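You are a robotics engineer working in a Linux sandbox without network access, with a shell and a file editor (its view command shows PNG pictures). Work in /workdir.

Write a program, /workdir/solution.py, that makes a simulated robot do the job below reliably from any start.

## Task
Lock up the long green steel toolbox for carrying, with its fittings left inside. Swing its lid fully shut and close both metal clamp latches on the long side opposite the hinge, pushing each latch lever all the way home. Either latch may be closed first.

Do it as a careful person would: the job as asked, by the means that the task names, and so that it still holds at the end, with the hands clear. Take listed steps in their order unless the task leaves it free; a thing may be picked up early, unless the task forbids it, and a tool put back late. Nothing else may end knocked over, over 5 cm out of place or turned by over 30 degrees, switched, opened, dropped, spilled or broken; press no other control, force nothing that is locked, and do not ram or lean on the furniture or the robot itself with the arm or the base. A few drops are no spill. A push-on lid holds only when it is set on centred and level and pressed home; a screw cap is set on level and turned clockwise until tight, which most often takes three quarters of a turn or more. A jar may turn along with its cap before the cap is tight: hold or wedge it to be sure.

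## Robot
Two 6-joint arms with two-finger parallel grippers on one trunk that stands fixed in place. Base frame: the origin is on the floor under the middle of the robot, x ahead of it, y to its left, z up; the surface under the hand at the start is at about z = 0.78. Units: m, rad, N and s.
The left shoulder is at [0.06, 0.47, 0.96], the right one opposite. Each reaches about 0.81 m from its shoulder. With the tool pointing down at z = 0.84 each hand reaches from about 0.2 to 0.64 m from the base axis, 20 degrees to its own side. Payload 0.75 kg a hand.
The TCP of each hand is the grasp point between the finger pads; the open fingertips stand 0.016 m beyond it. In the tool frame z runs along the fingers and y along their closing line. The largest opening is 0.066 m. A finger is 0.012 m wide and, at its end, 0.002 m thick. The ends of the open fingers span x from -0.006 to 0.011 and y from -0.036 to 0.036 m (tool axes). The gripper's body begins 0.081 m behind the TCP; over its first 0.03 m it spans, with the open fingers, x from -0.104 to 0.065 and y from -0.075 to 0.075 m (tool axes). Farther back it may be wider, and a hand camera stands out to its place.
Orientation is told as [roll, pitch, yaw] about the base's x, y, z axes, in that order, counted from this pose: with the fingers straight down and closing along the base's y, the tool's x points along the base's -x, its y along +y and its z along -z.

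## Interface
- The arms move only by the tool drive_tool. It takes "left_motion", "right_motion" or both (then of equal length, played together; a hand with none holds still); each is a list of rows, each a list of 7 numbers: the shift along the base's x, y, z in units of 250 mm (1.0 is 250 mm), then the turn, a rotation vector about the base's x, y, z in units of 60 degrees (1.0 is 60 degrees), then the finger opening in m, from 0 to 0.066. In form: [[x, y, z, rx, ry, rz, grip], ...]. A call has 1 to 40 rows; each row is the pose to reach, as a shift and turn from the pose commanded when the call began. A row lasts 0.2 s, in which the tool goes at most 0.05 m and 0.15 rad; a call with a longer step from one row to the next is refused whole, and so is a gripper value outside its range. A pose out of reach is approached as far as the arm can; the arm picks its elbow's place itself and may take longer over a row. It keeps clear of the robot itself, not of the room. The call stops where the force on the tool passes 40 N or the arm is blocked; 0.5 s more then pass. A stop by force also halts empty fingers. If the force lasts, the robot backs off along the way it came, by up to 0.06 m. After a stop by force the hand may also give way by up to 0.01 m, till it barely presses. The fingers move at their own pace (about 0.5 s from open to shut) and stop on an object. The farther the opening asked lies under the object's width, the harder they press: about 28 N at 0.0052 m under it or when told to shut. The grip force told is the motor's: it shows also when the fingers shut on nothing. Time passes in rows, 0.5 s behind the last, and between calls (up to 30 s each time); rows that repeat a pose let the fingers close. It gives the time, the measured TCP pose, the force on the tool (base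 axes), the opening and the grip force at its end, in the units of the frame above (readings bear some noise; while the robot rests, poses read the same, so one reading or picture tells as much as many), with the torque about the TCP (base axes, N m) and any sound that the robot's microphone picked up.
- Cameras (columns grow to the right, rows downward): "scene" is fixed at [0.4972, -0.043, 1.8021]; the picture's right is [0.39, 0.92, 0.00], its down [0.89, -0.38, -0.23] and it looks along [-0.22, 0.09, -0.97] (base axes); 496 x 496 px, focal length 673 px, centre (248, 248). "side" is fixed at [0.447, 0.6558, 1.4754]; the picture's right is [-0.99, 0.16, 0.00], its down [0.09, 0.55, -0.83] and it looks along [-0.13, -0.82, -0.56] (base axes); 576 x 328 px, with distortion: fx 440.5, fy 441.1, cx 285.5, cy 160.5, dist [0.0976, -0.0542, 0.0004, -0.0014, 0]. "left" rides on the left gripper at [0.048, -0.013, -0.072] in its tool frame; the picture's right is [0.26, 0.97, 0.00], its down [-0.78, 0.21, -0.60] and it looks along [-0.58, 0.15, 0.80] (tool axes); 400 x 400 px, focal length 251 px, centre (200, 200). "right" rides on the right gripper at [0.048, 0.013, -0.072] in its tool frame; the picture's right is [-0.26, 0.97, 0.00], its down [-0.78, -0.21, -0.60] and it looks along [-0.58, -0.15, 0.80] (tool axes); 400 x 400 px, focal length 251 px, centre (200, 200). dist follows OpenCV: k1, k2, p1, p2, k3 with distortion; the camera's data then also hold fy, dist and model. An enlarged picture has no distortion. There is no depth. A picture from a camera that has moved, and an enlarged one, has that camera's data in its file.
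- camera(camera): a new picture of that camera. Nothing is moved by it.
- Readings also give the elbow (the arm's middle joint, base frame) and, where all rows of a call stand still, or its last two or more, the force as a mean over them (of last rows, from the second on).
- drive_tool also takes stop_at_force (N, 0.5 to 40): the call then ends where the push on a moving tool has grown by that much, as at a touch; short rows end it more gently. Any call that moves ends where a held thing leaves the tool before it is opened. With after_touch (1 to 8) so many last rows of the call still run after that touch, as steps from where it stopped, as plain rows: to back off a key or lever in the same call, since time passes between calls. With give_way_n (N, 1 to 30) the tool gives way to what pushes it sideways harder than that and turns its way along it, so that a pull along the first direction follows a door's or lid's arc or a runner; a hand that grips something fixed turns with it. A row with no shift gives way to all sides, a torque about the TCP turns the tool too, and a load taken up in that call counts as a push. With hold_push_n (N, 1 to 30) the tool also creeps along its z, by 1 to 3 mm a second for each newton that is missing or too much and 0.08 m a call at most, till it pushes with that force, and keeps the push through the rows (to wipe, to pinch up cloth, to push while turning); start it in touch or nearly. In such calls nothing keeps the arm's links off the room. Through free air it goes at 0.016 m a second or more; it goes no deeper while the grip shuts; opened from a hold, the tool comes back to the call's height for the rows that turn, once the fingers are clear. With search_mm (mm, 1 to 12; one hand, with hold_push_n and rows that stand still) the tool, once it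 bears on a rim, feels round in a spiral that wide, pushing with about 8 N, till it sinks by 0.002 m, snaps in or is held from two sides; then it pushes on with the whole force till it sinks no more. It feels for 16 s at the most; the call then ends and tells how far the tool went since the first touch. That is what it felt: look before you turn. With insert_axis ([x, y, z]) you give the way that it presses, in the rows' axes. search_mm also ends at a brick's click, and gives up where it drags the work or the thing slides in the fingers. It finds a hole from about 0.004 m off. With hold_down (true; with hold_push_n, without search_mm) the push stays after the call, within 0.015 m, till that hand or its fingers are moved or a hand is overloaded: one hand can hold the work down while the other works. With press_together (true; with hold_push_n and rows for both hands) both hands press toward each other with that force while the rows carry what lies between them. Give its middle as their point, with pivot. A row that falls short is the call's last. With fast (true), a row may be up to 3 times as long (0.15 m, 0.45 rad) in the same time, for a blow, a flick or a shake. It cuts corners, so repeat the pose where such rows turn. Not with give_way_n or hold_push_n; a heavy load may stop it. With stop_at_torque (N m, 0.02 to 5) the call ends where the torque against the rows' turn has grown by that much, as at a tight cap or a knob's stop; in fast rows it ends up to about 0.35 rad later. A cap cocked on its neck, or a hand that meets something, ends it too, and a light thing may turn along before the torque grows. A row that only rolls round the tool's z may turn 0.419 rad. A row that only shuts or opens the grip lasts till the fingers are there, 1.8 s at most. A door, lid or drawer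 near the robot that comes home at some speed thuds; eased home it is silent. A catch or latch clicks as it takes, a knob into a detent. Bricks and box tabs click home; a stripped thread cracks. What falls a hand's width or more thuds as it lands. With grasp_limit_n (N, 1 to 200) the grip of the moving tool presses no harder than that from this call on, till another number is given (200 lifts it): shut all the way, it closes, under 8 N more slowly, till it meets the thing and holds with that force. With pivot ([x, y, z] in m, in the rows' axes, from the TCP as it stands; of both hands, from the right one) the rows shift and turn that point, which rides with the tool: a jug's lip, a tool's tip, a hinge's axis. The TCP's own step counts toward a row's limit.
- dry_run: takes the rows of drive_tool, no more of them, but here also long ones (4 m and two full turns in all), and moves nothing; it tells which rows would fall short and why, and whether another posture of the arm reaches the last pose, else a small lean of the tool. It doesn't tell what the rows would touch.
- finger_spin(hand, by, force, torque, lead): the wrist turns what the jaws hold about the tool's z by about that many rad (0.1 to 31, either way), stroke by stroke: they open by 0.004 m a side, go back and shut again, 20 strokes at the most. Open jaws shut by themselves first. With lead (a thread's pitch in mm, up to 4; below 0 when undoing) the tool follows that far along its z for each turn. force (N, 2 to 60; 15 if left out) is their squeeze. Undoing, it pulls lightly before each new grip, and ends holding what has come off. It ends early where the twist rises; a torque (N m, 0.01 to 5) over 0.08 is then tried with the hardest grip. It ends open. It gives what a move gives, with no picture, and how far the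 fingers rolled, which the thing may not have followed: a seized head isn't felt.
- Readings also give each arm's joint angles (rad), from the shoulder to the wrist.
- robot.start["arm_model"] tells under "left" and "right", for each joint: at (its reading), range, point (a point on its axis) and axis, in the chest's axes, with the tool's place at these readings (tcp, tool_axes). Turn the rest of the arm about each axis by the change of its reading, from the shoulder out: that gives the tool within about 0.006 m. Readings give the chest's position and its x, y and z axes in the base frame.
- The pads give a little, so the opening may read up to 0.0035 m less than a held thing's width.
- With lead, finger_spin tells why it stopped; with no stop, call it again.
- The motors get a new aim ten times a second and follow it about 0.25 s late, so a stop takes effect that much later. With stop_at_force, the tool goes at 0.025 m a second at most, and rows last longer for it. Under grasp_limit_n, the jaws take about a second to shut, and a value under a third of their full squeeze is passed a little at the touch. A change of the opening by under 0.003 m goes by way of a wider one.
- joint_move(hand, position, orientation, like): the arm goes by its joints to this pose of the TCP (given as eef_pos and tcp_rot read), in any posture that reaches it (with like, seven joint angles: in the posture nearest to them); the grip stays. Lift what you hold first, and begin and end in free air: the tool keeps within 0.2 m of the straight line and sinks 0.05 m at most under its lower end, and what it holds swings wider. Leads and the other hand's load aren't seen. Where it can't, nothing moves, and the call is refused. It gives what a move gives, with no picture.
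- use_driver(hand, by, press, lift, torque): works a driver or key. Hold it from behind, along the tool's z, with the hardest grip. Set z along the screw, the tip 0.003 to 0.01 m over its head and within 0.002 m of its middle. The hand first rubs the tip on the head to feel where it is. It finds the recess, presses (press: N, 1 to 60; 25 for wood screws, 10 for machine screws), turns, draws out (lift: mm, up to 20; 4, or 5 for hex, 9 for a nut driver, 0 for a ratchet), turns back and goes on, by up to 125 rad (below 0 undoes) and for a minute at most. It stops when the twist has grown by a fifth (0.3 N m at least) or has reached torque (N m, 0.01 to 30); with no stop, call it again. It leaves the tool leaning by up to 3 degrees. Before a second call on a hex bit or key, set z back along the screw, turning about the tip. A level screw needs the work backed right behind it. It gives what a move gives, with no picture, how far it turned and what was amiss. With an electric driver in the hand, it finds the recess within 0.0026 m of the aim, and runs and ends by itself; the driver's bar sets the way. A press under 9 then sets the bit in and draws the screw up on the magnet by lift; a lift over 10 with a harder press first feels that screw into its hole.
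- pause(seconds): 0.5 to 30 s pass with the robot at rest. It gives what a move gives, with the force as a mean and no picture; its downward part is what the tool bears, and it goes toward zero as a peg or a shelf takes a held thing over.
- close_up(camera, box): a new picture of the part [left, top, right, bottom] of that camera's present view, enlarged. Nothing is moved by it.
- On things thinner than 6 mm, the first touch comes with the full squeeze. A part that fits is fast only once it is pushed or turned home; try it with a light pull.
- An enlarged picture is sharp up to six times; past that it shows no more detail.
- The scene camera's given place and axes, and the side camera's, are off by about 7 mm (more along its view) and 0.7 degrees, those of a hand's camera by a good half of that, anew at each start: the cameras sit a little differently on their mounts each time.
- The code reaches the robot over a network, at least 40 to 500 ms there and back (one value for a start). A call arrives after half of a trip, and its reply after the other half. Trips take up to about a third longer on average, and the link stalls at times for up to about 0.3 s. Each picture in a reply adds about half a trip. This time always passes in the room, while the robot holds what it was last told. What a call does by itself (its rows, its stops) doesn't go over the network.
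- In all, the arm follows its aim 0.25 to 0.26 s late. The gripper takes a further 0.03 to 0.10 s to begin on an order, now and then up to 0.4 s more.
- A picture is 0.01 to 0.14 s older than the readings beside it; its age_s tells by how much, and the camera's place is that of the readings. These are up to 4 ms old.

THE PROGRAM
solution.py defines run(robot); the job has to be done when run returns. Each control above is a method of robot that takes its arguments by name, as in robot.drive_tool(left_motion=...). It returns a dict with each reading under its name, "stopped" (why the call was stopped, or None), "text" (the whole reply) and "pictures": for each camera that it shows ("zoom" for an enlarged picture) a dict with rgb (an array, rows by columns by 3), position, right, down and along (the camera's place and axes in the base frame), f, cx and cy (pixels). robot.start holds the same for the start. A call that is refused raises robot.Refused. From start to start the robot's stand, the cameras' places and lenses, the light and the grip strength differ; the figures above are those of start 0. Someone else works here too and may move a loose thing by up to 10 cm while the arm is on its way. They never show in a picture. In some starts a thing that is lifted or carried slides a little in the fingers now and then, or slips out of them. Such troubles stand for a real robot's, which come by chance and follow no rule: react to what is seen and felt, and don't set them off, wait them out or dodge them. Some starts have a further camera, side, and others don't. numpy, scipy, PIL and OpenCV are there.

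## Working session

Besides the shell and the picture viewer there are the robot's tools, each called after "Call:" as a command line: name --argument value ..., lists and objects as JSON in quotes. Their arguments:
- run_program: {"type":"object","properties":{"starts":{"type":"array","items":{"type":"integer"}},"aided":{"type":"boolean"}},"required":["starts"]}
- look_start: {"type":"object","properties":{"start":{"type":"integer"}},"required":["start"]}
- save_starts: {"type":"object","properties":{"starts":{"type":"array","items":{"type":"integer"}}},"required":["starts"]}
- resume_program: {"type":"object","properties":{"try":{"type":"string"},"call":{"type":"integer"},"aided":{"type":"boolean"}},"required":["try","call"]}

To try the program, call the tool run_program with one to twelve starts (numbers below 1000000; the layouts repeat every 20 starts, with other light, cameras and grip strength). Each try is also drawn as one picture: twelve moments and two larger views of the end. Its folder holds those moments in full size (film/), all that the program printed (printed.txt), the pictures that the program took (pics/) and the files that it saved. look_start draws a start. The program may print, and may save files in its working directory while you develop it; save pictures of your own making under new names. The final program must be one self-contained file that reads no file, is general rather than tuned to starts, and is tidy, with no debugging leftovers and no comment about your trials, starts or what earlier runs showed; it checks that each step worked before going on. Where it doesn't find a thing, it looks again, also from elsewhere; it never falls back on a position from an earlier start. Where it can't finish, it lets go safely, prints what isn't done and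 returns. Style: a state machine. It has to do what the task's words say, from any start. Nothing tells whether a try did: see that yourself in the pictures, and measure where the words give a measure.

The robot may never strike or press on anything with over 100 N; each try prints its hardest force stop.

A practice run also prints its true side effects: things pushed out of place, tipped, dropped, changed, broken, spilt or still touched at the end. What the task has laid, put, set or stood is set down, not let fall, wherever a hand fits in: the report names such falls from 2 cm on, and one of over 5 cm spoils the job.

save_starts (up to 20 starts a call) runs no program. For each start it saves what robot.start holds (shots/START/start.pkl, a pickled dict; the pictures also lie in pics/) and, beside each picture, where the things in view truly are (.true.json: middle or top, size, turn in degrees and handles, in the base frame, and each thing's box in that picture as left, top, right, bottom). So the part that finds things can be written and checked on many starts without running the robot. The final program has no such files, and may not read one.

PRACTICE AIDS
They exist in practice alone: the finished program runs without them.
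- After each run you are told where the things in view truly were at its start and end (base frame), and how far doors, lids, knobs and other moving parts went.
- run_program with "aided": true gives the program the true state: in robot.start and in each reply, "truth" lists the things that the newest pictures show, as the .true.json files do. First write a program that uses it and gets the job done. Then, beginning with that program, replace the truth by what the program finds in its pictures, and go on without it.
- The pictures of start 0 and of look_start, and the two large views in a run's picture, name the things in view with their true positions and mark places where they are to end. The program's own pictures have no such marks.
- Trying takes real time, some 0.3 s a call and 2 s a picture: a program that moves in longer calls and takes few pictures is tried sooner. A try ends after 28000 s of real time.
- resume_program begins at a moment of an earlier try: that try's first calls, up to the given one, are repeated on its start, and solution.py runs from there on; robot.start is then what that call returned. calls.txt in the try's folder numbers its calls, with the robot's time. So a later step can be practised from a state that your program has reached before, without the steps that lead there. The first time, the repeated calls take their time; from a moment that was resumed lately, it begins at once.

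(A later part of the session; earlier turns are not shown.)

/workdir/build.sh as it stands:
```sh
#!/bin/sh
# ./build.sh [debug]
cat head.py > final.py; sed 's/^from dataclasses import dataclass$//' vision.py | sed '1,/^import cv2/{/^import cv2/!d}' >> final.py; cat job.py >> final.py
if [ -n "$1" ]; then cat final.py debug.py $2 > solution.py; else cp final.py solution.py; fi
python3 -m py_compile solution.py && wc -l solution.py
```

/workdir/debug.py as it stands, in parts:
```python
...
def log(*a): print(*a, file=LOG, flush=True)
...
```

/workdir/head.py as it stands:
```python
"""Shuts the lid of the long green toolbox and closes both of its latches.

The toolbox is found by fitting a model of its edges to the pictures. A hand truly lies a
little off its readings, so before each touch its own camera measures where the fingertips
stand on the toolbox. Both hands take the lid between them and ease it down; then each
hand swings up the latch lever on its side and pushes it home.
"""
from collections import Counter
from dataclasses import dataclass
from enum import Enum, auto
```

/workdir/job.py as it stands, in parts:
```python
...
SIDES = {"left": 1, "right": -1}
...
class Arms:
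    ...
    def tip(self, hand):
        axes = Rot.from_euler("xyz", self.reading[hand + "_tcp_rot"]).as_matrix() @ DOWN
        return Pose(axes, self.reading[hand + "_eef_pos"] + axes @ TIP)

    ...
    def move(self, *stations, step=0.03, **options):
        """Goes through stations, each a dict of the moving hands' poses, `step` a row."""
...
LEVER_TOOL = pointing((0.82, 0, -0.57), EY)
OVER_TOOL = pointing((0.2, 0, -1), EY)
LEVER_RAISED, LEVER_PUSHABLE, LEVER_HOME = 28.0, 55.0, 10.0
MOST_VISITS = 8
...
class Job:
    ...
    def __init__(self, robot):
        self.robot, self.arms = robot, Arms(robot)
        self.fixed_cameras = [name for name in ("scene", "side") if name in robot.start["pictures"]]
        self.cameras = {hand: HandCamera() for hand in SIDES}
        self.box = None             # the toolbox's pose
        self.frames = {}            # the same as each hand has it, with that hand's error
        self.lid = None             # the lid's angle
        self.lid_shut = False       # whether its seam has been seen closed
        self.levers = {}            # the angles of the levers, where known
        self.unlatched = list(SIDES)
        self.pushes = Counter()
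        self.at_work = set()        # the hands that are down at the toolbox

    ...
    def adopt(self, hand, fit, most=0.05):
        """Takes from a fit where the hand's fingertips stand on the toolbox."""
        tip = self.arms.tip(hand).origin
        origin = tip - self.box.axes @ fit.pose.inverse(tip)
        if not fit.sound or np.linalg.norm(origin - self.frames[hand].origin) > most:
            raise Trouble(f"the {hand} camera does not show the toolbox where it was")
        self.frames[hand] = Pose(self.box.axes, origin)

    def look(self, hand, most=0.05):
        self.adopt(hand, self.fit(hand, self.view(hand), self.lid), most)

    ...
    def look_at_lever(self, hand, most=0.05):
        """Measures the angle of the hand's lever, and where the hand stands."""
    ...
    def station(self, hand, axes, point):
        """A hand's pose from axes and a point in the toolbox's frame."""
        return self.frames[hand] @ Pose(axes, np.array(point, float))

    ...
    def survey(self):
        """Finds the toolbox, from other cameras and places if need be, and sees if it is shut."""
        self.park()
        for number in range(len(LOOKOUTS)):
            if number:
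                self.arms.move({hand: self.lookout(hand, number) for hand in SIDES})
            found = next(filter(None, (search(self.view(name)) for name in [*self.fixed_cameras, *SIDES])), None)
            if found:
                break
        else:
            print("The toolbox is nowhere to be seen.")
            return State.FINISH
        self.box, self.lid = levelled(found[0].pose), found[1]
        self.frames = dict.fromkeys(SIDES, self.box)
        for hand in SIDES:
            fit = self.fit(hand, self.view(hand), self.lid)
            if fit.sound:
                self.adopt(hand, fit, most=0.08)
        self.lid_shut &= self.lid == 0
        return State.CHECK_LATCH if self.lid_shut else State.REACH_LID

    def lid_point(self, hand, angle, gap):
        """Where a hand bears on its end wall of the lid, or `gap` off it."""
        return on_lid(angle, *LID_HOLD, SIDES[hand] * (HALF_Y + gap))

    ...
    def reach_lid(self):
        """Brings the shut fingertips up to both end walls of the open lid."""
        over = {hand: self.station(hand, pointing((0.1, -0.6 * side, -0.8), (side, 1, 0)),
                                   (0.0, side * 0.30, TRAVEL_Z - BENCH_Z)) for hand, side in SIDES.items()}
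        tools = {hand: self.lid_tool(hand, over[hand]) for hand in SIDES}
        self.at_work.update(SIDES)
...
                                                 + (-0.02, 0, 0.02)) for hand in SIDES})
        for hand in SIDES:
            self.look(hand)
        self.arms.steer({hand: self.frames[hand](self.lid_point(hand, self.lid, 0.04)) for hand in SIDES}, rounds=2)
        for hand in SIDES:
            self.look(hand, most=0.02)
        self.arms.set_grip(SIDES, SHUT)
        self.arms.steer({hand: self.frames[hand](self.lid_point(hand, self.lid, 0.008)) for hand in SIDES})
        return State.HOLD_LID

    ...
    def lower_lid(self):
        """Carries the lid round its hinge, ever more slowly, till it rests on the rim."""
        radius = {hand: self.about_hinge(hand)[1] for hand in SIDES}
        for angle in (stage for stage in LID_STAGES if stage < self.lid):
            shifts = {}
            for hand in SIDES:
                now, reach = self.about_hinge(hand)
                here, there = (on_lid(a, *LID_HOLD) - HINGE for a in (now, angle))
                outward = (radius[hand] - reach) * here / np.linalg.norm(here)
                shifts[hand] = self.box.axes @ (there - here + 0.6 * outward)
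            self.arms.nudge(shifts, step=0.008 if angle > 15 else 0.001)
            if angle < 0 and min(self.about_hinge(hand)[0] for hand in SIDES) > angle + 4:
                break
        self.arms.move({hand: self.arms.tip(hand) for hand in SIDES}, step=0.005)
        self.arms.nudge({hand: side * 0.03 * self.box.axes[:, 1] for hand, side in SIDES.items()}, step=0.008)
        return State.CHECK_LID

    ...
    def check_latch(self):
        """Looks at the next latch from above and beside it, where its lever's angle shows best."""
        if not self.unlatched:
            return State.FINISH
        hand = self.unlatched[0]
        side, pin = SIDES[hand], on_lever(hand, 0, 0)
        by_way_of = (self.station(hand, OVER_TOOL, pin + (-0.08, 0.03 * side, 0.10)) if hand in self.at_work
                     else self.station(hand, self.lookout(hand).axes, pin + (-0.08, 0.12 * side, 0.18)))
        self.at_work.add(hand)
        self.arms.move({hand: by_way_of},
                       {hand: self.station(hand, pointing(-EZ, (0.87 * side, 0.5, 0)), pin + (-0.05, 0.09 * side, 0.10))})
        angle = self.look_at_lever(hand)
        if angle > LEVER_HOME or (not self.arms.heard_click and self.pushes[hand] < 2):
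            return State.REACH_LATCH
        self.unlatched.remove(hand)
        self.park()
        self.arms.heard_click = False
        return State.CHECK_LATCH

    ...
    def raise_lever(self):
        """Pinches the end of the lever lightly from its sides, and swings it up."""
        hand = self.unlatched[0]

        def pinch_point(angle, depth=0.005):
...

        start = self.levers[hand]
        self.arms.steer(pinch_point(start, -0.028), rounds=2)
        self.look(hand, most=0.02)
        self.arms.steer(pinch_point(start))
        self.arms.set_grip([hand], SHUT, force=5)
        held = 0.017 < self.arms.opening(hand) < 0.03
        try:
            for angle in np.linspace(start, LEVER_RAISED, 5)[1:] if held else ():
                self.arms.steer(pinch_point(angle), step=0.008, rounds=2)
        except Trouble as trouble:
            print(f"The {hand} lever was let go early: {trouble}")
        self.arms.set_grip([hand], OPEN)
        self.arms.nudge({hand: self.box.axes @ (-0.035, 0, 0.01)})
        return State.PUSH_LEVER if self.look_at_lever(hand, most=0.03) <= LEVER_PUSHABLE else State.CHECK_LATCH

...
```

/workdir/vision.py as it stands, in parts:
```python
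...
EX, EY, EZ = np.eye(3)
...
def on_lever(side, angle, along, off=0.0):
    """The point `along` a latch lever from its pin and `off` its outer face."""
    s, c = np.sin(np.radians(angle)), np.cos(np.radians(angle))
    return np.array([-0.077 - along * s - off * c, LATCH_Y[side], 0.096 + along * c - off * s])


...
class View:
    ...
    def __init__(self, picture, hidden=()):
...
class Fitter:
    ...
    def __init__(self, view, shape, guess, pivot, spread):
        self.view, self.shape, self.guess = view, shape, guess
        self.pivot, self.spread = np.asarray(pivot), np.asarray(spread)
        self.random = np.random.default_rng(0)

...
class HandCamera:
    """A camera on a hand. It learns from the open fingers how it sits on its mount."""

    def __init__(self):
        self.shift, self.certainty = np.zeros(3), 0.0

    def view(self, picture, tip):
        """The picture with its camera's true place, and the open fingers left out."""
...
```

Call:
run_program --starts '[4,5,7]' --aided true

```text
start 4: the program ran to its end; ended at 257 s after 117 calls; force stops 0; side effects: none; picture: runs/010_start4/film.png
truly, at the start (base frame, m): green toolbox lid middle [0.586, -0.05, 0.942], turned to 115.0 degrees (shut 0.0, open 115.0); front green toolbox latch middle [0.356, -0.125, 0.87], turned to 110.0 degrees (shut 0.0, open 110.0); rear green toolbox latch middle [0.356, 0.035, 0.87], turned to 110.0 degrees (shut 0.0, open 110.0); compression nut middle [0.429, -0.14, 0.792], turned 19.0 degrees; hip-roof toolbox middle [0.45, -0.05, 0.836], turned 0.0 degrees; thread tape spool middle [0.431, 0.025, 0.791], turned -1.0 degrees; toilet flapper middle [0.45, 0.09, 0.799], turned -1.0 degrees; compression nut middle [0.469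, -0.19, 0.792], turned -1.0 degrees; compression nut middle [0.47, -0.09, 0.792], turned 39.0 degrees; thread tape spool middle [0.468, -0.03, 0.791], turned -1.0 degrees
truly, at the end (base frame, m): green toolbox lid middle [0.454, -0.053, 0.929], turned to -0.0 degrees (shut 0.0, open 115.0); front green toolbox latch middle [0.379, -0.129, 0.894], turned to 0.0 degrees (shut 0.0, open 110.0); rear green toolbox latch middle [0.376, 0.031, 0.894], turned to 0.0 degrees (shut 0.0, open 110.0); green toolbox handle middle [0.484, -0.053, 0.956], turned to 180.0 degrees (shut 0.0, open 180.0); compression nut middle [0.436, -0.143, 0.792], turned 21.0 degrees; hip-roof toolbox middle [0.455, -0.053, 0.836], turned 1.0 degrees; toilet flapper middle [0.451, 0.088, 0.799], turned 1.0 degrees; compression nut middle [0.475, -0.092, 0.792], turned 41.0 degrees
truly, parts that move: green toolbox lid turns from 0 (shut) to 115 (open) degrees: 115 at the start, -0 to 115 on the way, -0 at the end; front green toolbox latch turns from 0 (shut) to 110 (open) degrees: 110 at the start, -0 to 110 on the way, 0 at the end; rear green toolbox latch turns from 0 (shut) to 110 (open) degrees: 110 at the start, -0 to 110 on the way, 0 at the end; inner red case latch turns from 0 (shut) to 110 (open) degrees: 0 at the start, 0 to 0 on the way, 0 at the end; bit case latch turns from 0 (shut) to 100 (open) degrees: -0 at the start, -0 to -0 on the way, -0 at the end; bit case lid turns from 0 (shut) to 100 (open) degrees: -0 at the start, -0 to -0 on the way, -0 at the end; carton bottom flap turns from -100 (shut) to 30 (open) degrees: 0.1 at the start, 0.1 to 0.1 on the way, 0.1 at the end; red case lid turns from 0 (shut) to 100 (open) degrees: -0 at the start, -0 to -0 on the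 way, -0 at the end
Done: the lid is shut and both latches are closed.

start 5: the program ran to its end; ended at 256 s after 116 calls; force stops 0; side effects: none; picture: runs/010_start5/film.png
truly, at the start (base frame, m): green toolbox lid middle [0.586, 0.0, 0.942], turned to 115.0 degrees (shut 0.0, open 115.0); front green toolbox latch middle [0.356, -0.075, 0.87], turned to 110.0 degrees (shut 0.0, open 110.0); rear green toolbox latch middle [0.356, 0.085, 0.87], turned to 110.0 degrees (shut 0.0, open 110.0); compression nut middle [0.429, -0.09, 0.792], turned 19.0 degrees; hip-roof toolbox middle [0.45, 0.0, 0.836], turned 0.0 degrees; thread tape spool middle [0.431, 0.075, 0.791], turned -1.0 degrees; toilet flapper middle [0.45, 0.14, 0.799], turned -1.0 degrees; compression nut middle [0.47, -0.14, 0.792], turned -1.0 degrees; compression nut middle [0.47, -0.04, 0.792], turned 39.0 degrees; thread tape spool middle [0.468, 0.02, 0.791], turned -1.0 degrees
truly, at the end (base frame, m): green toolbox lid middle [0.446, -0.002, 0.929], turned to -0.0 degrees (shut 0.0, open 115.0); front green toolbox latch middle [0.367, -0.074, 0.894], turned to 0.1 degrees (shut 0.0, open 110.0); rear green toolbox latch middle [0.372, 0.086, 0.894], turned to 0.0 degrees (shut 0.0, open 110.0); green toolbox handle middle [0.475, -0.003, 0.956], turned to 180.0 degrees (shut 0.0, open 180.0); toilet flapper middle [0.45, 0.138, 0.799], turned -2.0 degrees; compression nut middle [0.423, -0.091, 0.792], turned 18.0 degrees; thread tape spool middle [0.43, 0.074, 0.791], turned -2.0 degrees
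truly, parts that move: green toolbox lid turns from 0 (shut) to 115 (open) degrees: 115 at the start, -0 to 115 on the way, -0 at the end; front green toolbox latch turns from 0 (shut) to 110 (open) degrees: 110 at the start, 0.1 to 110 on the way, 0.1 at the end; rear green toolbox latch turns from 0 (shut) to 110 (open) degrees: 110 at the start, 0 to 110 on the way, 0 at the end; inner red case latch turns from 0 (shut) to 110 (open) degrees: 0 at the start, 0 to 0 on the way, 0 at the end; bit case latch turns from 0 (shut) to 100 (open) degrees: -0 at the start, -0 to -0 on the way, -0 at the end; bit case lid turns from 0 (shut) to 100 (open) degrees: -0 at the start, -0 to -0 on the way, -0 at the end; carton bottom flap turns from -100 (shut) to 30 (open) degrees: 0.1 at the start, 0.1 to 0.1 on the way, 0.1 at the end; carton end flap turns from -70 (shut) to 40 (open) degrees: -0.1 at the start, -0.1 to -0.1 on the way, -0.1 at the end
Done: the lid is shut and both latches are closed.

start 7: the program ran to its end; ended at 272 s after 111 calls; force stops 0; side effects: none; picture: runs/010_start7/film.png
truly, at the start (base frame, m): green toolbox lid middle [0.586, -0.05, 0.942], turned to 115.0 degrees (shut 0.0, open 115.0); front green toolbox latch middle [0.356, -0.125, 0.87], turned to 110.0 degrees (shut 0.0, open 110.0); rear green toolbox latch middle [0.356, 0.035, 0.87], turned to 110.0 degrees (shut 0.0, open 110.0); compression nut middle [0.429, -0.14, 0.792], turned 19.0 degrees; thread tape spool middle [0.431, 0.025, 0.791], turned -1.0 degrees; hip-roof toolbox middle [0.45, -0.05, 0.836], turned 0.0 degrees; toilet flapper middle [0.45, 0.09, 0.799], turned -1.0 degrees; compression nut middle [0.469, -0.19, 0.792],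 turned -1.0 degrees; compression nut middle [0.47, -0.09, 0.792], turned 39.0 degrees; thread tape spool middle [0.468, -0.03, 0.791], turned -1.0 degrees
truly, at the end (base frame, m): green toolbox lid middle [0.451, -0.05, 0.929], turned to -0.0 degrees (shut 0.0, open 115.0); front green toolbox latch middle [0.374, -0.125, 0.894], turned to 0.1 degrees (shut 0.0, open 110.0); rear green toolbox latch middle [0.375, 0.035, 0.894], turned to 0.0 degrees (shut 0.0, open 110.0); green toolbox handle middle [0.481, -0.051, 0.956], turned to 180.0 degrees (shut 0.0, open 180.0); compression nut middle [0.471, -0.19, 0.792], turned -1.0 degrees; compression nut middle [0.431, -0.14, 0.792], turned 19.0 degrees; toilet flapper middle [0.452, 0.09, 0.799], turned -1.0 degrees; hip-roof toolbox middle [0.451, -0.05, 0.836], turned 0.0 degrees; compression nut middle [0.471, -0.09, 0.792], turned 39.0 degrees
truly, parts that move: green toolbox lid turns from 0 (shut) to 115 (open) degrees: 115 at the start, -0 to 115 on the way, -0 at the end; front green toolbox latch turns from 0 (shut) to 110 (open) degrees: 110 at the start, 0.1 to 110 on the way, 0.1 at the end; rear green toolbox latch turns from 0 (shut) to 110 (open) degrees: 110 at the start, -0 to 110 on the way, 0 at the end; inner red case latch turns from 0 (shut) to 110 (open) degrees: 0 at the start, 0 to 0 on the way, 0 at the end; bit case latch turns from 0 (shut) to 100 (open) degrees: -0 at the start, -0 to -0 on the way, -0 at the end; bit case lid turns from 0 (shut) to 100 (open) degrees: -0 at the start, -0 to -0 on the way, -0 at the end; carton bottom flap turns from -100 (shut) to 30 (open) degrees: 0.1 at the start, 0.1 to 0.1 on the way, 0.1 at the end; carton end flap turns from -70 (shut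) to 40 (open) degrees: -0.1 at the start, -0.1 to -0.1 on the way, -0.1 at the end
The left lever was let go early: stopped in row 2 (left hand): the held thing left the tool; the commanded pose is now the measured one
Done: the lid is shut and both latches are closed.
```

```bash
cd /workdir && python3 summ.py 010; cat > sect.sh <<'EOF'
#!/bin/sh
# sect.sh dir from to
awk "/== $2/{p=1} /== $3/{p=0} p" runs/$1/log.txt | sed 's/  */ /g; s/\[ /[/g; s/ \]/]/g; s/\.[0-9] / /g; s/\.[0-9]\]/]/g; s/t=[0-9.]* //; s/\. / /g; s/ origin.*levers/ /' | cut -c1-190
EOF
chmod +x sect.sh; for s in 4 5 7; do ./sect.sh 010_start$s hold_lid check_lid | sed 's/ L=110 R=110//; s/ g0//g'; done
```

```text
010_start4: S Rl H Lo Cl S C R U P C C R U P C C F | min score 53 sup 0.74 maxchg 28 | lev l110/110 l45/37 l0/0 r110/110 r50/50 r0/0 | ajar ['105/0.75>73'] | boxmax [9. 4.] end [ 5. -3.] yaw 1 tilt 0 | ['P:click', 'P:click']
010_start5: S Rl H Lo Cl S C R U P C C R U P C C F | min score 49 sup 0.72 maxchg 19 | lev l110/110 l40/38 l0/0 r110/110 r50/40 r0/0 | ajar ['113/0.82>67'] | boxmax [15.  3.] end [-2. -2.] yaw 2 tilt 1 | ['P:click', 'P:click']
010_start7: S Rl H Lo Cl S C R U P C C R U P C C F | min score 42 sup 0.72 maxchg 18 | lev l110/110 l15/0 l0/0 r105/110 r40/40 r0/0 | ajar ['110/0.83>62'] | boxmax [6. 1.] end [1. 0.] yaw 0 tilt 0 | ['U:click, stopped in row 2 (left hand): the held thing left the tool', 'P:click']
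== hold_lid (call 16) lid=115 box=[0.45, -0.05, 0.836],0.0,0
 #17 n=3 l:[144 192 195] lag[-2 7 -2] r:[142 -190 194] lag[-1 -3 -0] lid=115 box=[0.45, -0.05, 0.836],0.0,0
 #18 n=7 l:[147 191 193] lag[12 21 -12] r:[140 -190 187] lag[8 -18 -16] lid=115 box=[0.45, -0.05, 0.836],0.0,0
== lower_lid (call 18) lid=115 box=[0.45, -0.05, 0.836],0.0,0
 #19 n=5 l:[120 191 206] lag[13 21 -18] r:[113 -190 201] lag[9 -17 -20] lid=101 box=[0.449, -0.05, 0.836],0.0,0
 #20 n=4 l:[97 191 215.] lag[14 21 -21] r:[92 -190 209] lag[8 -17 -22] lid=88 box=[0.449, -0.05, 0.836],0.0,0
 #21 n=4 l:[74 192 218] lag[14 21 -24] r:[71 -190 212] lag[8 -17 -23.] lid=76 box=[0.449, -0.05, 0.836],0.0,0
 #22 n=3 l:[51 191 219] lag[15 21 -24] r:[51 -190 212] lag[8 -17 -21] lid=65 box=[0.448, -0.051, 0.836],0.0,0
 #23 n=3 l:[28 191 215] lag[14 20 -22] r:[31 -191 208] lag[9 -18 -18] lid=55 box=[0.444, -0.052, 0.836],0.0,0
 #24 n=3 l:[8 190 206] lag[14 19 -19] r:[12 -191 199] lag[10 -18 -14] lid=44 box=[0.443, -0.053, 0.836],0.0,0
 #25 n=4 l:[-9 191 193] lag[14 20 -14] r:[-4 -191 186] lag[10 -18 -9] lid=32 box=[0.443, -0.053, 0.836],0.0,0
 #26 n=3 l:[-22 191 179] lag[14 20 -8] r:[-16 -191 173] lag[9 -18 -3] lid=23 box=[0.443, -0.053, 0.836],0.0,0
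 #27 n=22 l:[-31 192 169] lag[13 21 0] r:[-22 -191 162] lag[9 -18 4.] lid=16 box=[0.441, -0.052, 0.836],1.0,0
 #28 n=20 l:[-36 191 148] lag[12 21 -1] r:[-26 -192 143] lag[10 -19 2] lid=4 box=[0.446, -0.053, 0.836],1.0,0
 #29 n=12 l:[-37 192 139] lag[12 21 1] r:[-27 -193 134] lag[10 -20 2] lid=-0 box=[0.447, -0.054, 0.836],1.0,0
 #30 n=14 l:[-35 192 137] lag[15 21 12] r:[-25 -193 132] lag[13 -20 11] lid=-0 box=[0.448, -0.054, 0.836],1.0,0
 #31 n=6 l:[-38 194 133.] lag[-2 1 -4] r:[-29 -194 130] lag[-3 -1 -1] lid=-0 box=[0.448, -0.054, 0.836],1.0,0
 #32 n=4 l:[-36 224 132] lag[-1 1 -5.] r:[-26 -224 130] lag[-1 -1 -2] lid=-0 box=[0.448, -0.054, 0.836],1.0,0
== hold_lid (call 16) lid=115 box=None,None,None
 #17 n=2 l:[144 192 194] lag[-2 7 -1] r:[142 -190 194] lag[-4 -5 -2] lid=115 box=None,None,None
 #18 n=7 l:[145 192 192] lag[11 21 -12] r:[143 -190 193] lag[9 -19 -13.] lid=115 box=None,None,None
== lower_lid (call 18) lid=115 box=None,None,None
 #19 n=5 l:[119 192 203] lag[12 22 -20] r:[119 -189 204] lag[10 -18 -18] lid=103 box=[0.448, 0.0, 0.836],0.0,0
 #20 n=4 l:[94 192 212.] lag[11 21 -24] r:[94 -189 213] lag[10 -18 -20] lid=89 box=[0.448, 0.0, 0.836],0.0,0
 #21 n=3 l:[73 191 215] lag[12 21 -27] r:[73 -189 216] lag[10 -18 -22] lid=77 box=[0.448, -0.001, 0.836],0.0,0
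 #22 n=3 l:[53 191 217] lag[14 20 -27] r:[52 -190 217] lag[11 -19 -21] lid=68 box=[0.446, -0.002, 0.837],0.0,1
 #23 n=4 l:[28 190 215] lag[13 20 -23.] r:[31 -190 214] lag[13 -20 -18.] lid=61 box=[0.433, -0.003, 0.836],0.0,0
 #24 n=4 l:[8 190 208.] lag[12 19 -17] r:[10 -191 207] lag[14 -20 -11] lid=50 box=[0.433, -0.003, 0.836],0.0,0
 #25 n=4 l:[-9 191 194] lag[12 20 -11] r:[-7 -191 196] lag[15 -20 -2] lid=38 box=[0.433, -0.003, 0.836],0.0,0
 #26 n=4 l:[-22 192 180.] lag[11 21 -4] r:[-21 -190 182] lag[15 -19 6] lid=27 box=[0.435, -0.003, 0.836],-1.0,0
 #27 n=25 l:[-28 193 157] lag[12 23 -7] r:[-32 -188 159] lag[11 -17 6] lid=13 box=[0.44, -0.002, 0.836],-2.0,0
 #28 n=12 l:[-32 194 146] lag[11 24 -8] r:[-34 -187 148] lag[10 -17 7.] lid=6 box=[0.442, -0.001, 0.836],-2.0,0
 #29 n=12 l:[-34 195 135] lag[11 24 -8] r:[-34 -187 136] lag[10 -16 6] lid=0 box=[0.444, -0.001, 0.836],-2.0,0
 #30 n=12 l:[-33 195 135] lag[14 24 1] r:[-32 -188 129] lag[13 -17 11] lid=-0 box=[0.445, -0.001, 0.836],-2.0,0
 #31 n=6 l:[-37 198 132] lag[-3 3 -3] r:[-37 -190 123] lag[-4 -1 -6.] lid=-0 box=[0.445, -0.001, 0.836],-2.0,0
 #32 n=4 l:[-35 228 130.] lag[-2 3 -5] r:[-35 -220 124] lag[-2 -1 -5.] lid=-0 box=[0.445, -0.001, 0.836],-2.0,0
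== hold_lid (call 16) lid=115 box=[0.45, -0.05, 0.836],0.0,0
 #17 n=3 l:[143 191 195] lag[-2 7 -0] r:[142 -190 194] lag[-3 -5 -1] lid=115 box=[0.45, -0.05, 0.836],0.0,0
 #18 n=7 l:[145 191 192] lag[11 21 -12.] r:[141 -190 190] lag[8 -19 -15.] lid=115 box=[0.45, -0.05, 0.836],0.0,0
== lower_lid (call 18) lid=115 box=[0.45, -0.05, 0.836],0.0,0
 #19 n=5 l:[119 191 204] lag[13 21 -18] r:[115 -190 202] lag[8 -19 -19] lid=102 box=[0.448, -0.05, 0.836],0.0,0
 #20 n=4 l:[96 190 212] lag[13 20 -22] r:[94 -190 211] lag[9 -19 -21] lid=89 box=[0.448, -0.05, 0.836],0.0,0
 #21 n=3 l:[73 190 217] lag[14 20 -24] r:[73 -190 214] lag[9 -19 -22] lid=77 box=[0.448, -0.05, 0.836],0.0,0
 #22 n=3 l:[51 190 218] lag[14 20 -23] r:[51 -190 215] lag[9 -19 -20] lid=65 box=[0.448, -0.05, 0.836],0.0,0
 #23 n=3 l:[29 190 214] lag[14 20 -21] r:[30 -190 211] lag[9 -19 -17] lid=54 box=[0.448, -0.05, 0.836],0.0,0
 #24 n=3 l:[9 191 204] lag[14 20 -18] r:[10 -190 201] lag[9 -19 -14] lid=42 box=[0.447, -0.05, 0.836],0.0,0
 #25 n=4 l:[-8 190 190] lag[14 20 -16] r:[-6 -190 187] lag[9 -18 -10] lid=31 box=[0.447, -0.05, 0.836],0.0,0
 #26 n=3 l:[-20 191 177] lag[14 20 -11] r:[-17 -190 175] lag[9 -19 -4] lid=22 box=[0.446, -0.05, 0.836],0.0,0
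 #27 n=21 l:[-30 191 168] lag[12 21 -2] r:[-25 -190 165] lag[9 -18 5.] lid=16 box=[0.444, -0.05, 0.836],0.0,0
 #28 n=20 l:[-35 192 148.] lag[10 21 -3] r:[-30 -189 145] lag[8 -17 4] lid=5 box=[0.448, -0.049, 0.836],0.0,0
 #29 n=11 l:[-35 192 137] lag[11 21 -2] r:[-31 -189 135] lag[8 -18 4] lid=-0 box=[0.45, -0.049, 0.836],0.0,0
 #30 n=13 l:[-34 192 137] lag[13 21 9.] r:[-29 -190 129] lag[12 -18 10.] lid=-0 box=[0.451, -0.05, 0.836],0.0,0
 #31 n=6 l:[-38 194 133] lag[-4 2 -3] r:[-33 -191 126] lag[-4 -1 -3] lid=-0 box=[0.451, -0.05, 0.836],0.0,0
 #32 n=4 l:[-36 224 132] lag[-2 2 -5] r:[-31 -221 124] lag[-2 -1 -5] lid=-0 box=[0.451, -0.05, 0.836],0.0,0
```

```bash
cd /workdir && for s in 4 7; do ./sect.sh 010_start$s raise_lever check_latch | sed 's/ lid=-0//; s/ box=.*//; s/cal 0.[0-9]*//'; done
```

```text
== raise_lever (call 44) L=110 R=110
 #45 n=6 l:[-125 85 103] lag[-2 2 7.] g66 L=110 R=110
 #46 look left score 157 sup 0.83 change [0 0 2]  {'left': 110.0}  L=110 R=110
 #47 n=3 l:[-98 90 79] lag[-4 7 2] g66 L=110 R=110
 #48 n=1 l:[-97 83 83] lag[-3 5 1] g66 L=110 R=110
 #49 n=1 l:[-97 82 83] lag[-3 3 0] g66 L=110 R=110
 #50 n=1 l:[-96 84 83] lag[-2 5 0] g24 L=110 R=110
 #51 n=2 l:[-97 84 84.] lag[-1 4 -9] g24 L=108 R=110
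 #52 n=2 l:[-100 84 90] lag[-2 3 -11] g24 L=96 R=110
 #53 n=2 l:[-101 84 99] lag[-6 3 -14] g24 L=82 R=110
 #54 n=1 l:[-100 84 101] lag[-9 2 -15] g24 L=78 R=110
 #55 n=2 l:[-92 85 110] lag[-9 2 -14] g24 L=59 R=110
 #56 n=2 l:[-83 85 116] lag[-8 2 -13] g24 L=37 R=110
 #57 n=1 l:[-83 85 117] lag[-6 2 -12] g24 L=36 R=110
 #58 n=1 l:[-80 88 116] lag[-3 5 -13] g66 L=36 R=110
 #59 n=2 l:[-113 84 129] lag[-1 2 -10] g66 L=36 R=110
 #60 look left score 140 sup 0.87 change [1 -0 -0]  {'left': 45.0}  L=36 R=110
== push_lever (call 60) L=36 R=110
 #61 n=2 l:[-132 84 127] lag[-0 2 -3.] g66 L=36 R=110
 #62 n=1 l:[-134 86 125] lag[-0 3 2] g66 L=36 R=110
 #63 look left score 139 sup 0.85 change [0 0 0]  {'left': 45.0}  L=36 R=110
 #64 n=1 l:[-134 86 124] lag[-1 3 2.] g0 L=36 R=110
 #65 n=3 l:[-113 88 113] lag[-3 7 2] g0 L=36 R=110
 #66 n=1 l:[-111 85 113] lag[-4 7 2] g0 L=36 R=110
 #67 n=3 l:[-104 84 115] lag[-3 6 -0] g0 L=36 R=110
 #68 n=3 l:[-99 86 117.] lag[-4 7 -8] g0 L=36 R=110
 #69 n=4 l:[-93 84 121] lag[-4 7 -15] g0 L=32 R=110
 #70 n=4 l:[-85 85 128] lag[-4 7 -17] g0 L=12 R=110
 !! ['heard: click']
 #71 n=3 l:[-79 84 133] lag[-5 6 -16.] g0 L=-0 R=110
 #72 n=1 l:[-79 83 133] lag[-6 5 -14] g0 L=-0 R=110
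 #73 n=4 l:[-124 79 147] lag[-0 1 -10.] g0 L=0 R=110
 #74 n=1 l:[-125 81 148] lag[-1 2 -9] g66 L=0 R=110
== raise_lever (call 82) L=0 R=110
 #83 n=5 r:[-126 -79 101.] lag[-3 -5 3] g66 L=0 R=110
 #84 n=1 r:[-124 -74 102] lag[-3 -4 2] g66 L=0 R=110
 #85 look right score 177 sup 0.81 change [-1 -0 -1]  {'left': 0.0, 'right': 110.0}  L=0 R=110
 #86 n=3 r:[-97 -76 84] lag[-3 -6 3.] g66 L=0 R=110
 #87 n=1 r:[-96 -74 84] lag[-2 -5 3] g66 L=0 R=110
 #88 n=1 r:[-96 -75 82] lag[-2 -6 1] g24 L=0 R=110
 #89 n=2 r:[-97 -75 83] lag[-0 -6 -8] g24 L=0 R=108
 #90 n=2 r:[-100 -74 90] lag[-2 -5 -11] g24 L=0 R=94
 #91 n=2 r:[-100 -74 99] lag[-5 -5 -14.] g24 L=0 R=79
 #92 n=1 r:[-99 -74 102] lag[-7 -5 -13] g24 L=0 R=74
 #93 n=2 r:[-93 -74 110] lag[-8 -4 -14] g23 L=0 R=58
 #94 n=2 r:[-86 -76 111] lag[-9 -6 -18] g23 L=0 R=53
 #95 n=1 r:[-85 -76 112] lag[-9 -8 -22] g23 L=0 R=52
 #96 n=1 r:[-78 -74 122] lag[-3 -6 -12] g66 L=0 R=49
 #97 n=2 r:[-111 -71 135] lag[-0 -2 -8] g66 L=0 R=49
 #98 look right score 167 sup 0.89 change [7 -1 3.]  {'left': 0.0, 'right': 50.0}  L=0 R=49
== push_lever (call 98) L=0 R=49
 #99 n=2 r:[-136 -74 124] lag[-0 -1 -2] g66 L=0 R=49
 #100 n=1 r:[-136 -76 122] lag[-1 -2 2] g66 L=0 R=49
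 #101 look right score 159 sup 0.92 change [0 -0 -0]  {'left': 0.0, 'right': 50.0}  L=0 R=49
 #102 n=1 r:[-137 -76 121] lag[-2 -3 0] g0 L=0 R=49
 #103 n=3 r:[-113 -78 110] lag[-3 -6 1] g0 L=0 R=49
 #104 n=1 r:[-111 -73 110] lag[-3 -5 2] g0 L=0 R=49
 #105 n=3 r:[-106 -76 110] lag[-3 -6 -4] g0 L=0 R=49
 #106 n=4 r:[-102 -75 113] lag[-4 -7 -13] g0 L=0 R=49
 #107 n=4 r:[-95 -74 126] lag[-4 -6 -14.] g0 L=0 R=30
 #108 n=3 r:[-88 -75 130] lag[-4 -7 -14.] g0 L=0 R=15
 !! ['heard: click']
 #109 n=4 r:[-79 -74 134] lag[-5 -6 -11] g0 L=0 R=-0
 #110 n=1 r:[-79 -73 135.] lag[-5 -5 -8] g0 L=0 R=-0
 #111 n=4 r:[-124 -69 144] lag[-0 -0 -8] g0 L=0 R=0
 #112 n=1 r:[-125 -69 144] lag[-1 -1 -8] g66 L=0 R=0
== raise_lever (call 44) L=110 R=110
 #45 n=5 l:[-127 85 103] lag[-3 2 6] g66 L=110 R=110
 #46 n=1 l:[-123 86 102] lag[-3 3 5] g66 L=110 R=110
 #47 look left score 154 sup 0.88 change [-0 0 1]  {'left': 110.0}  L=110 R=110
 #48 n=3 l:[-98 88 81.] lag[-4 7 2] g66 L=110 R=110
 #49 n=1 l:[-96 83 83] lag[-3 5 2] g66 L=110 R=110
 #50 n=1 l:[-96 83 83] lag[-3 4 1] g66 L=110 R=110
 #51 n=1 l:[-96 85 84] lag[-2 5 2.] g24 L=110 R=110
 #52 n=2 l:[-97 85 83] lag[-0 6 -7] g24 L=109 R=110
 #53 n=2 l:[-100 85 89] lag[-2 6 -11] g24 L=98 R=110
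 #54 n=2 l:[-101 85 97] lag[-6 6 -16] g24 L=83 R=110
 #55 n=1 l:[-100 84 101] lag[-9 6 -17] g24 L=76 R=110
 #56 n=2 l:[-92 85 110] lag[-9 6 -17] g23 L=53 R=110
 !! ['heard: click', 'stopped in row 2 (left hand): the held thing left the tool; the commanded pose is now the measured one']
 #57 n=2 l:[-81 87 117] lag[-5 8 -16] g15 L=0 R=110
 #58 n=1 l:[-81 87 116] lag[-0 0 -0] g66 L=0 R=110
 #59 n=2 l:[-114 85 117] lag[1 -2 -9] g66 L=0 R=110
 #60 look left score 185 sup 0.94 change [-0 -1 -0]  {'left': 15.0}  L=0 R=110
== push_lever (call 60) L=0 R=110
 #61 n=2 l:[-120 89 125] lag[-0 2 -14.] g66 L=0 R=110
 #62 n=1 l:[-118 84 133] lag[-0 1 -10] g66 L=0 R=110
 #63 look left score 168 sup 0.89 change [1 -0 -0]  {'left': 15.0}  L=0 R=110
 #64 n=1 l:[-119 83 136] lag[-0 0 -7] g0 L=0 R=110
 #65 n=2 l:[-100 85 137] lag[-2 0 2] g0 L=0 R=110
 #66 n=1 l:[-97 84 129] lag[-2 0 3] g0 L=0 R=110
 #67 n=1 l:[-97 84 129.] lag[-1 -0 5] g0 L=0 R=110
 #68 n=3 l:[-91 86 127] lag[-3 0 2] g0 L=0 R=110
 #69 n=5 l:[-80 84 132] lag[-4 0 2] g0 L=-0 R=110
 #70 n=4 l:[-125 83 129] lag[0 -1 -9] g0 L=0 R=110
 #71 n=1 l:[-126 84 129] lag[-0 -0 -9] g65 L=0 R=110
== raise_lever (call 79) L=0 R=110
 #80 n=4 r:[-128 -78 104.] lag[-4 -5 3] g66 L=0 R=110
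 #81 n=1 r:[-124 -74 105] lag[-3 -5 3] g66 L=0 R=110
 #82 look right score 180 sup 0.86 change [-2 0 -3]  {'left': 0.0, 'right': 105.0}  L=0 R=110
 #83 n=3 r:[-97 -76 86.] lag[-3 -6 3] g66 L=0 R=110
 #84 n=1 r:[-96 -75 85.] lag[-2 -5 2] g24 L=0 R=110
 #85 n=2 r:[-97 -75 85] lag[-1 -6 -7.] g24 L=0 R=108
 #86 n=2 r:[-100 -75 91] lag[-2 -6 -10] g24 L=0 R=98
 #87 n=2 r:[-100 -75 99] lag[-6 -7 -14] g24 L=0 R=84
 #88 n=1 r:[-95 -75 104] lag[-5 -8 -14] g24 L=0 R=74
 #89 n=1 r:[-91 -75 110] lag[-5 -8 -14] g24 L=0 R=60
 #90 n=2 r:[-84 -75 117] lag[-4 -8 -13.] g24 L=0 R=41
 #91 n=1 r:[-83 -75 117] lag[-3 -9 -11] g24 L=0 R=40
 #92 n=1 r:[-83 -73 119] lag[-2 -7 -9] g66 L=0 R=39
 #93 n=2 r:[-116 -68 131] lag[-0 -2 -7] g66 L=0 R=39
 #94 look right score 167 sup 0.88 change [2 -0 2]  {'left': 0.0, 'right': 40.0}  L=0 R=39
== push_lever (call 94) L=0 R=39
 #95 n=2 r:[-132 -75 124.] lag[-1 -2 -6] g66 L=0 R=39
 #96 n=1 r:[-133 -75 124] lag[-2 -3 -4] g66 L=0 R=39
 #97 look right score 166 sup 0.91 change [-0 0 -0]  {'left': 0.0, 'right': 40.0}  L=0 R=39
 #98 n=1 r:[-133 -75 124] lag[-2 -3 -4] g0 L=0 R=39
 #99 n=3 r:[-110 -77 123] lag[-4 -6 3.] g0 L=0 R=39
 #100 n=1 r:[-109 -75 115] lag[-4 -6 2] g0 L=0 R=39
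 #101 n=3 r:[-101 -74 119.] lag[-3 -5 0.] g0 L=0 R=39
 #102 n=3 r:[-96 -75 119] lag[-3 -6 -6] g0 L=0 R=39
 #103 n=4 r:[-89 -75 124] lag[-3 -6 -12] g0 L=0 R=27
 !! ['heard: click']
 #104 n=5 r:[-79 -75 131] lag[-4 -6 -12] g0 L=0 R=0
 #105 n=4 r:[-125 -70 146] lag[-0 -2 -7] g0 L=0 R=0
 #106 n=1 r:[-126 -71 146] lag[-0 -3 -7] g65 L=0 R=0
```

```bash
cd /workdir && python3 - <<'EOF'
s=open('job.py').read()
def rep(a,b):
    global s
    assert s.count(a)==1,(s.count(a),a)
    s=s.replace(a,b)
rep("""        for hand in SIDES:
            fit = self.fit(hand, self.view(hand), self.lid)
            if fit.sound:
                self.adopt(hand, fit, most=0.08)
""","")
rep("""        self.arms.move(over, {hand: self.station(hand, tools[hand], self.lid_point(hand, self.lid, 0.09)
                                                 + (-0.02, 0, 0.02)) for hand in SIDES})
""","""        self.arms.move(over)
        for hand in SIDES:
            self.look(hand, most=0.06)
        self.arms.move({hand: self.station(hand, tools[hand], self.lid_point(hand, self.lid, 0.09) + (-0.02, 0, 0.02))
                        for hand in SIDES})
""")
rep("angle = self.look_at_lever(hand)","angle = self.look_at_lever(hand, most=0.06)")
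rep("""                shifts[hand] = self.box.axes @ (there - here + 0.6 * outward)
""","""                slack = 0.004 * EZ if 15 < angle < 70 else 0     # the joints' play, as the way turns downward
                shifts[hand] = self.box.axes @ (there - here + 0.8 * outward - slack)
""")
rep("""def pinch_point(angle, depth=0.005):
            return {hand: self.frames[hand](on_lever(hand, angle, 0.026) + depth * LEVER_TOOL[:, 2])}""",
"""def pinch_point(angle, depth=0.008):
            return {hand: self.frames[hand](on_lever(hand, angle, 0.032) + LEVER_TOOL @ (-0.003, 0, depth))}""")
rep("pinch_point(start, -0.028)","pinch_point(start, -0.024)")
rep("28.0, 55.0, 10.0","33.0, 60.0, 10.0")
rep("""        self.cameras = {hand: HandCamera() for hand in SIDES}
""","""        self.cameras = {hand: HandCamera(robot.start["pictures"][hand], self.arms.tip(hand)) for hand in SIDES}
""")
open('job.py','w').write(s)
s=open('vision.py').read()
rep("""    def __init__(self):
        self.shift, self.certainty = np.zeros(3), 0.0
""","""    def __init__(self, picture, tip):
        self.shift, self.certainty = np.zeros(3), 0.0
        self.view(picture, tip)
""")
open('vision.py','w').write(s)
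EOF
./build.sh debug
```

```text
881 solution.py
```

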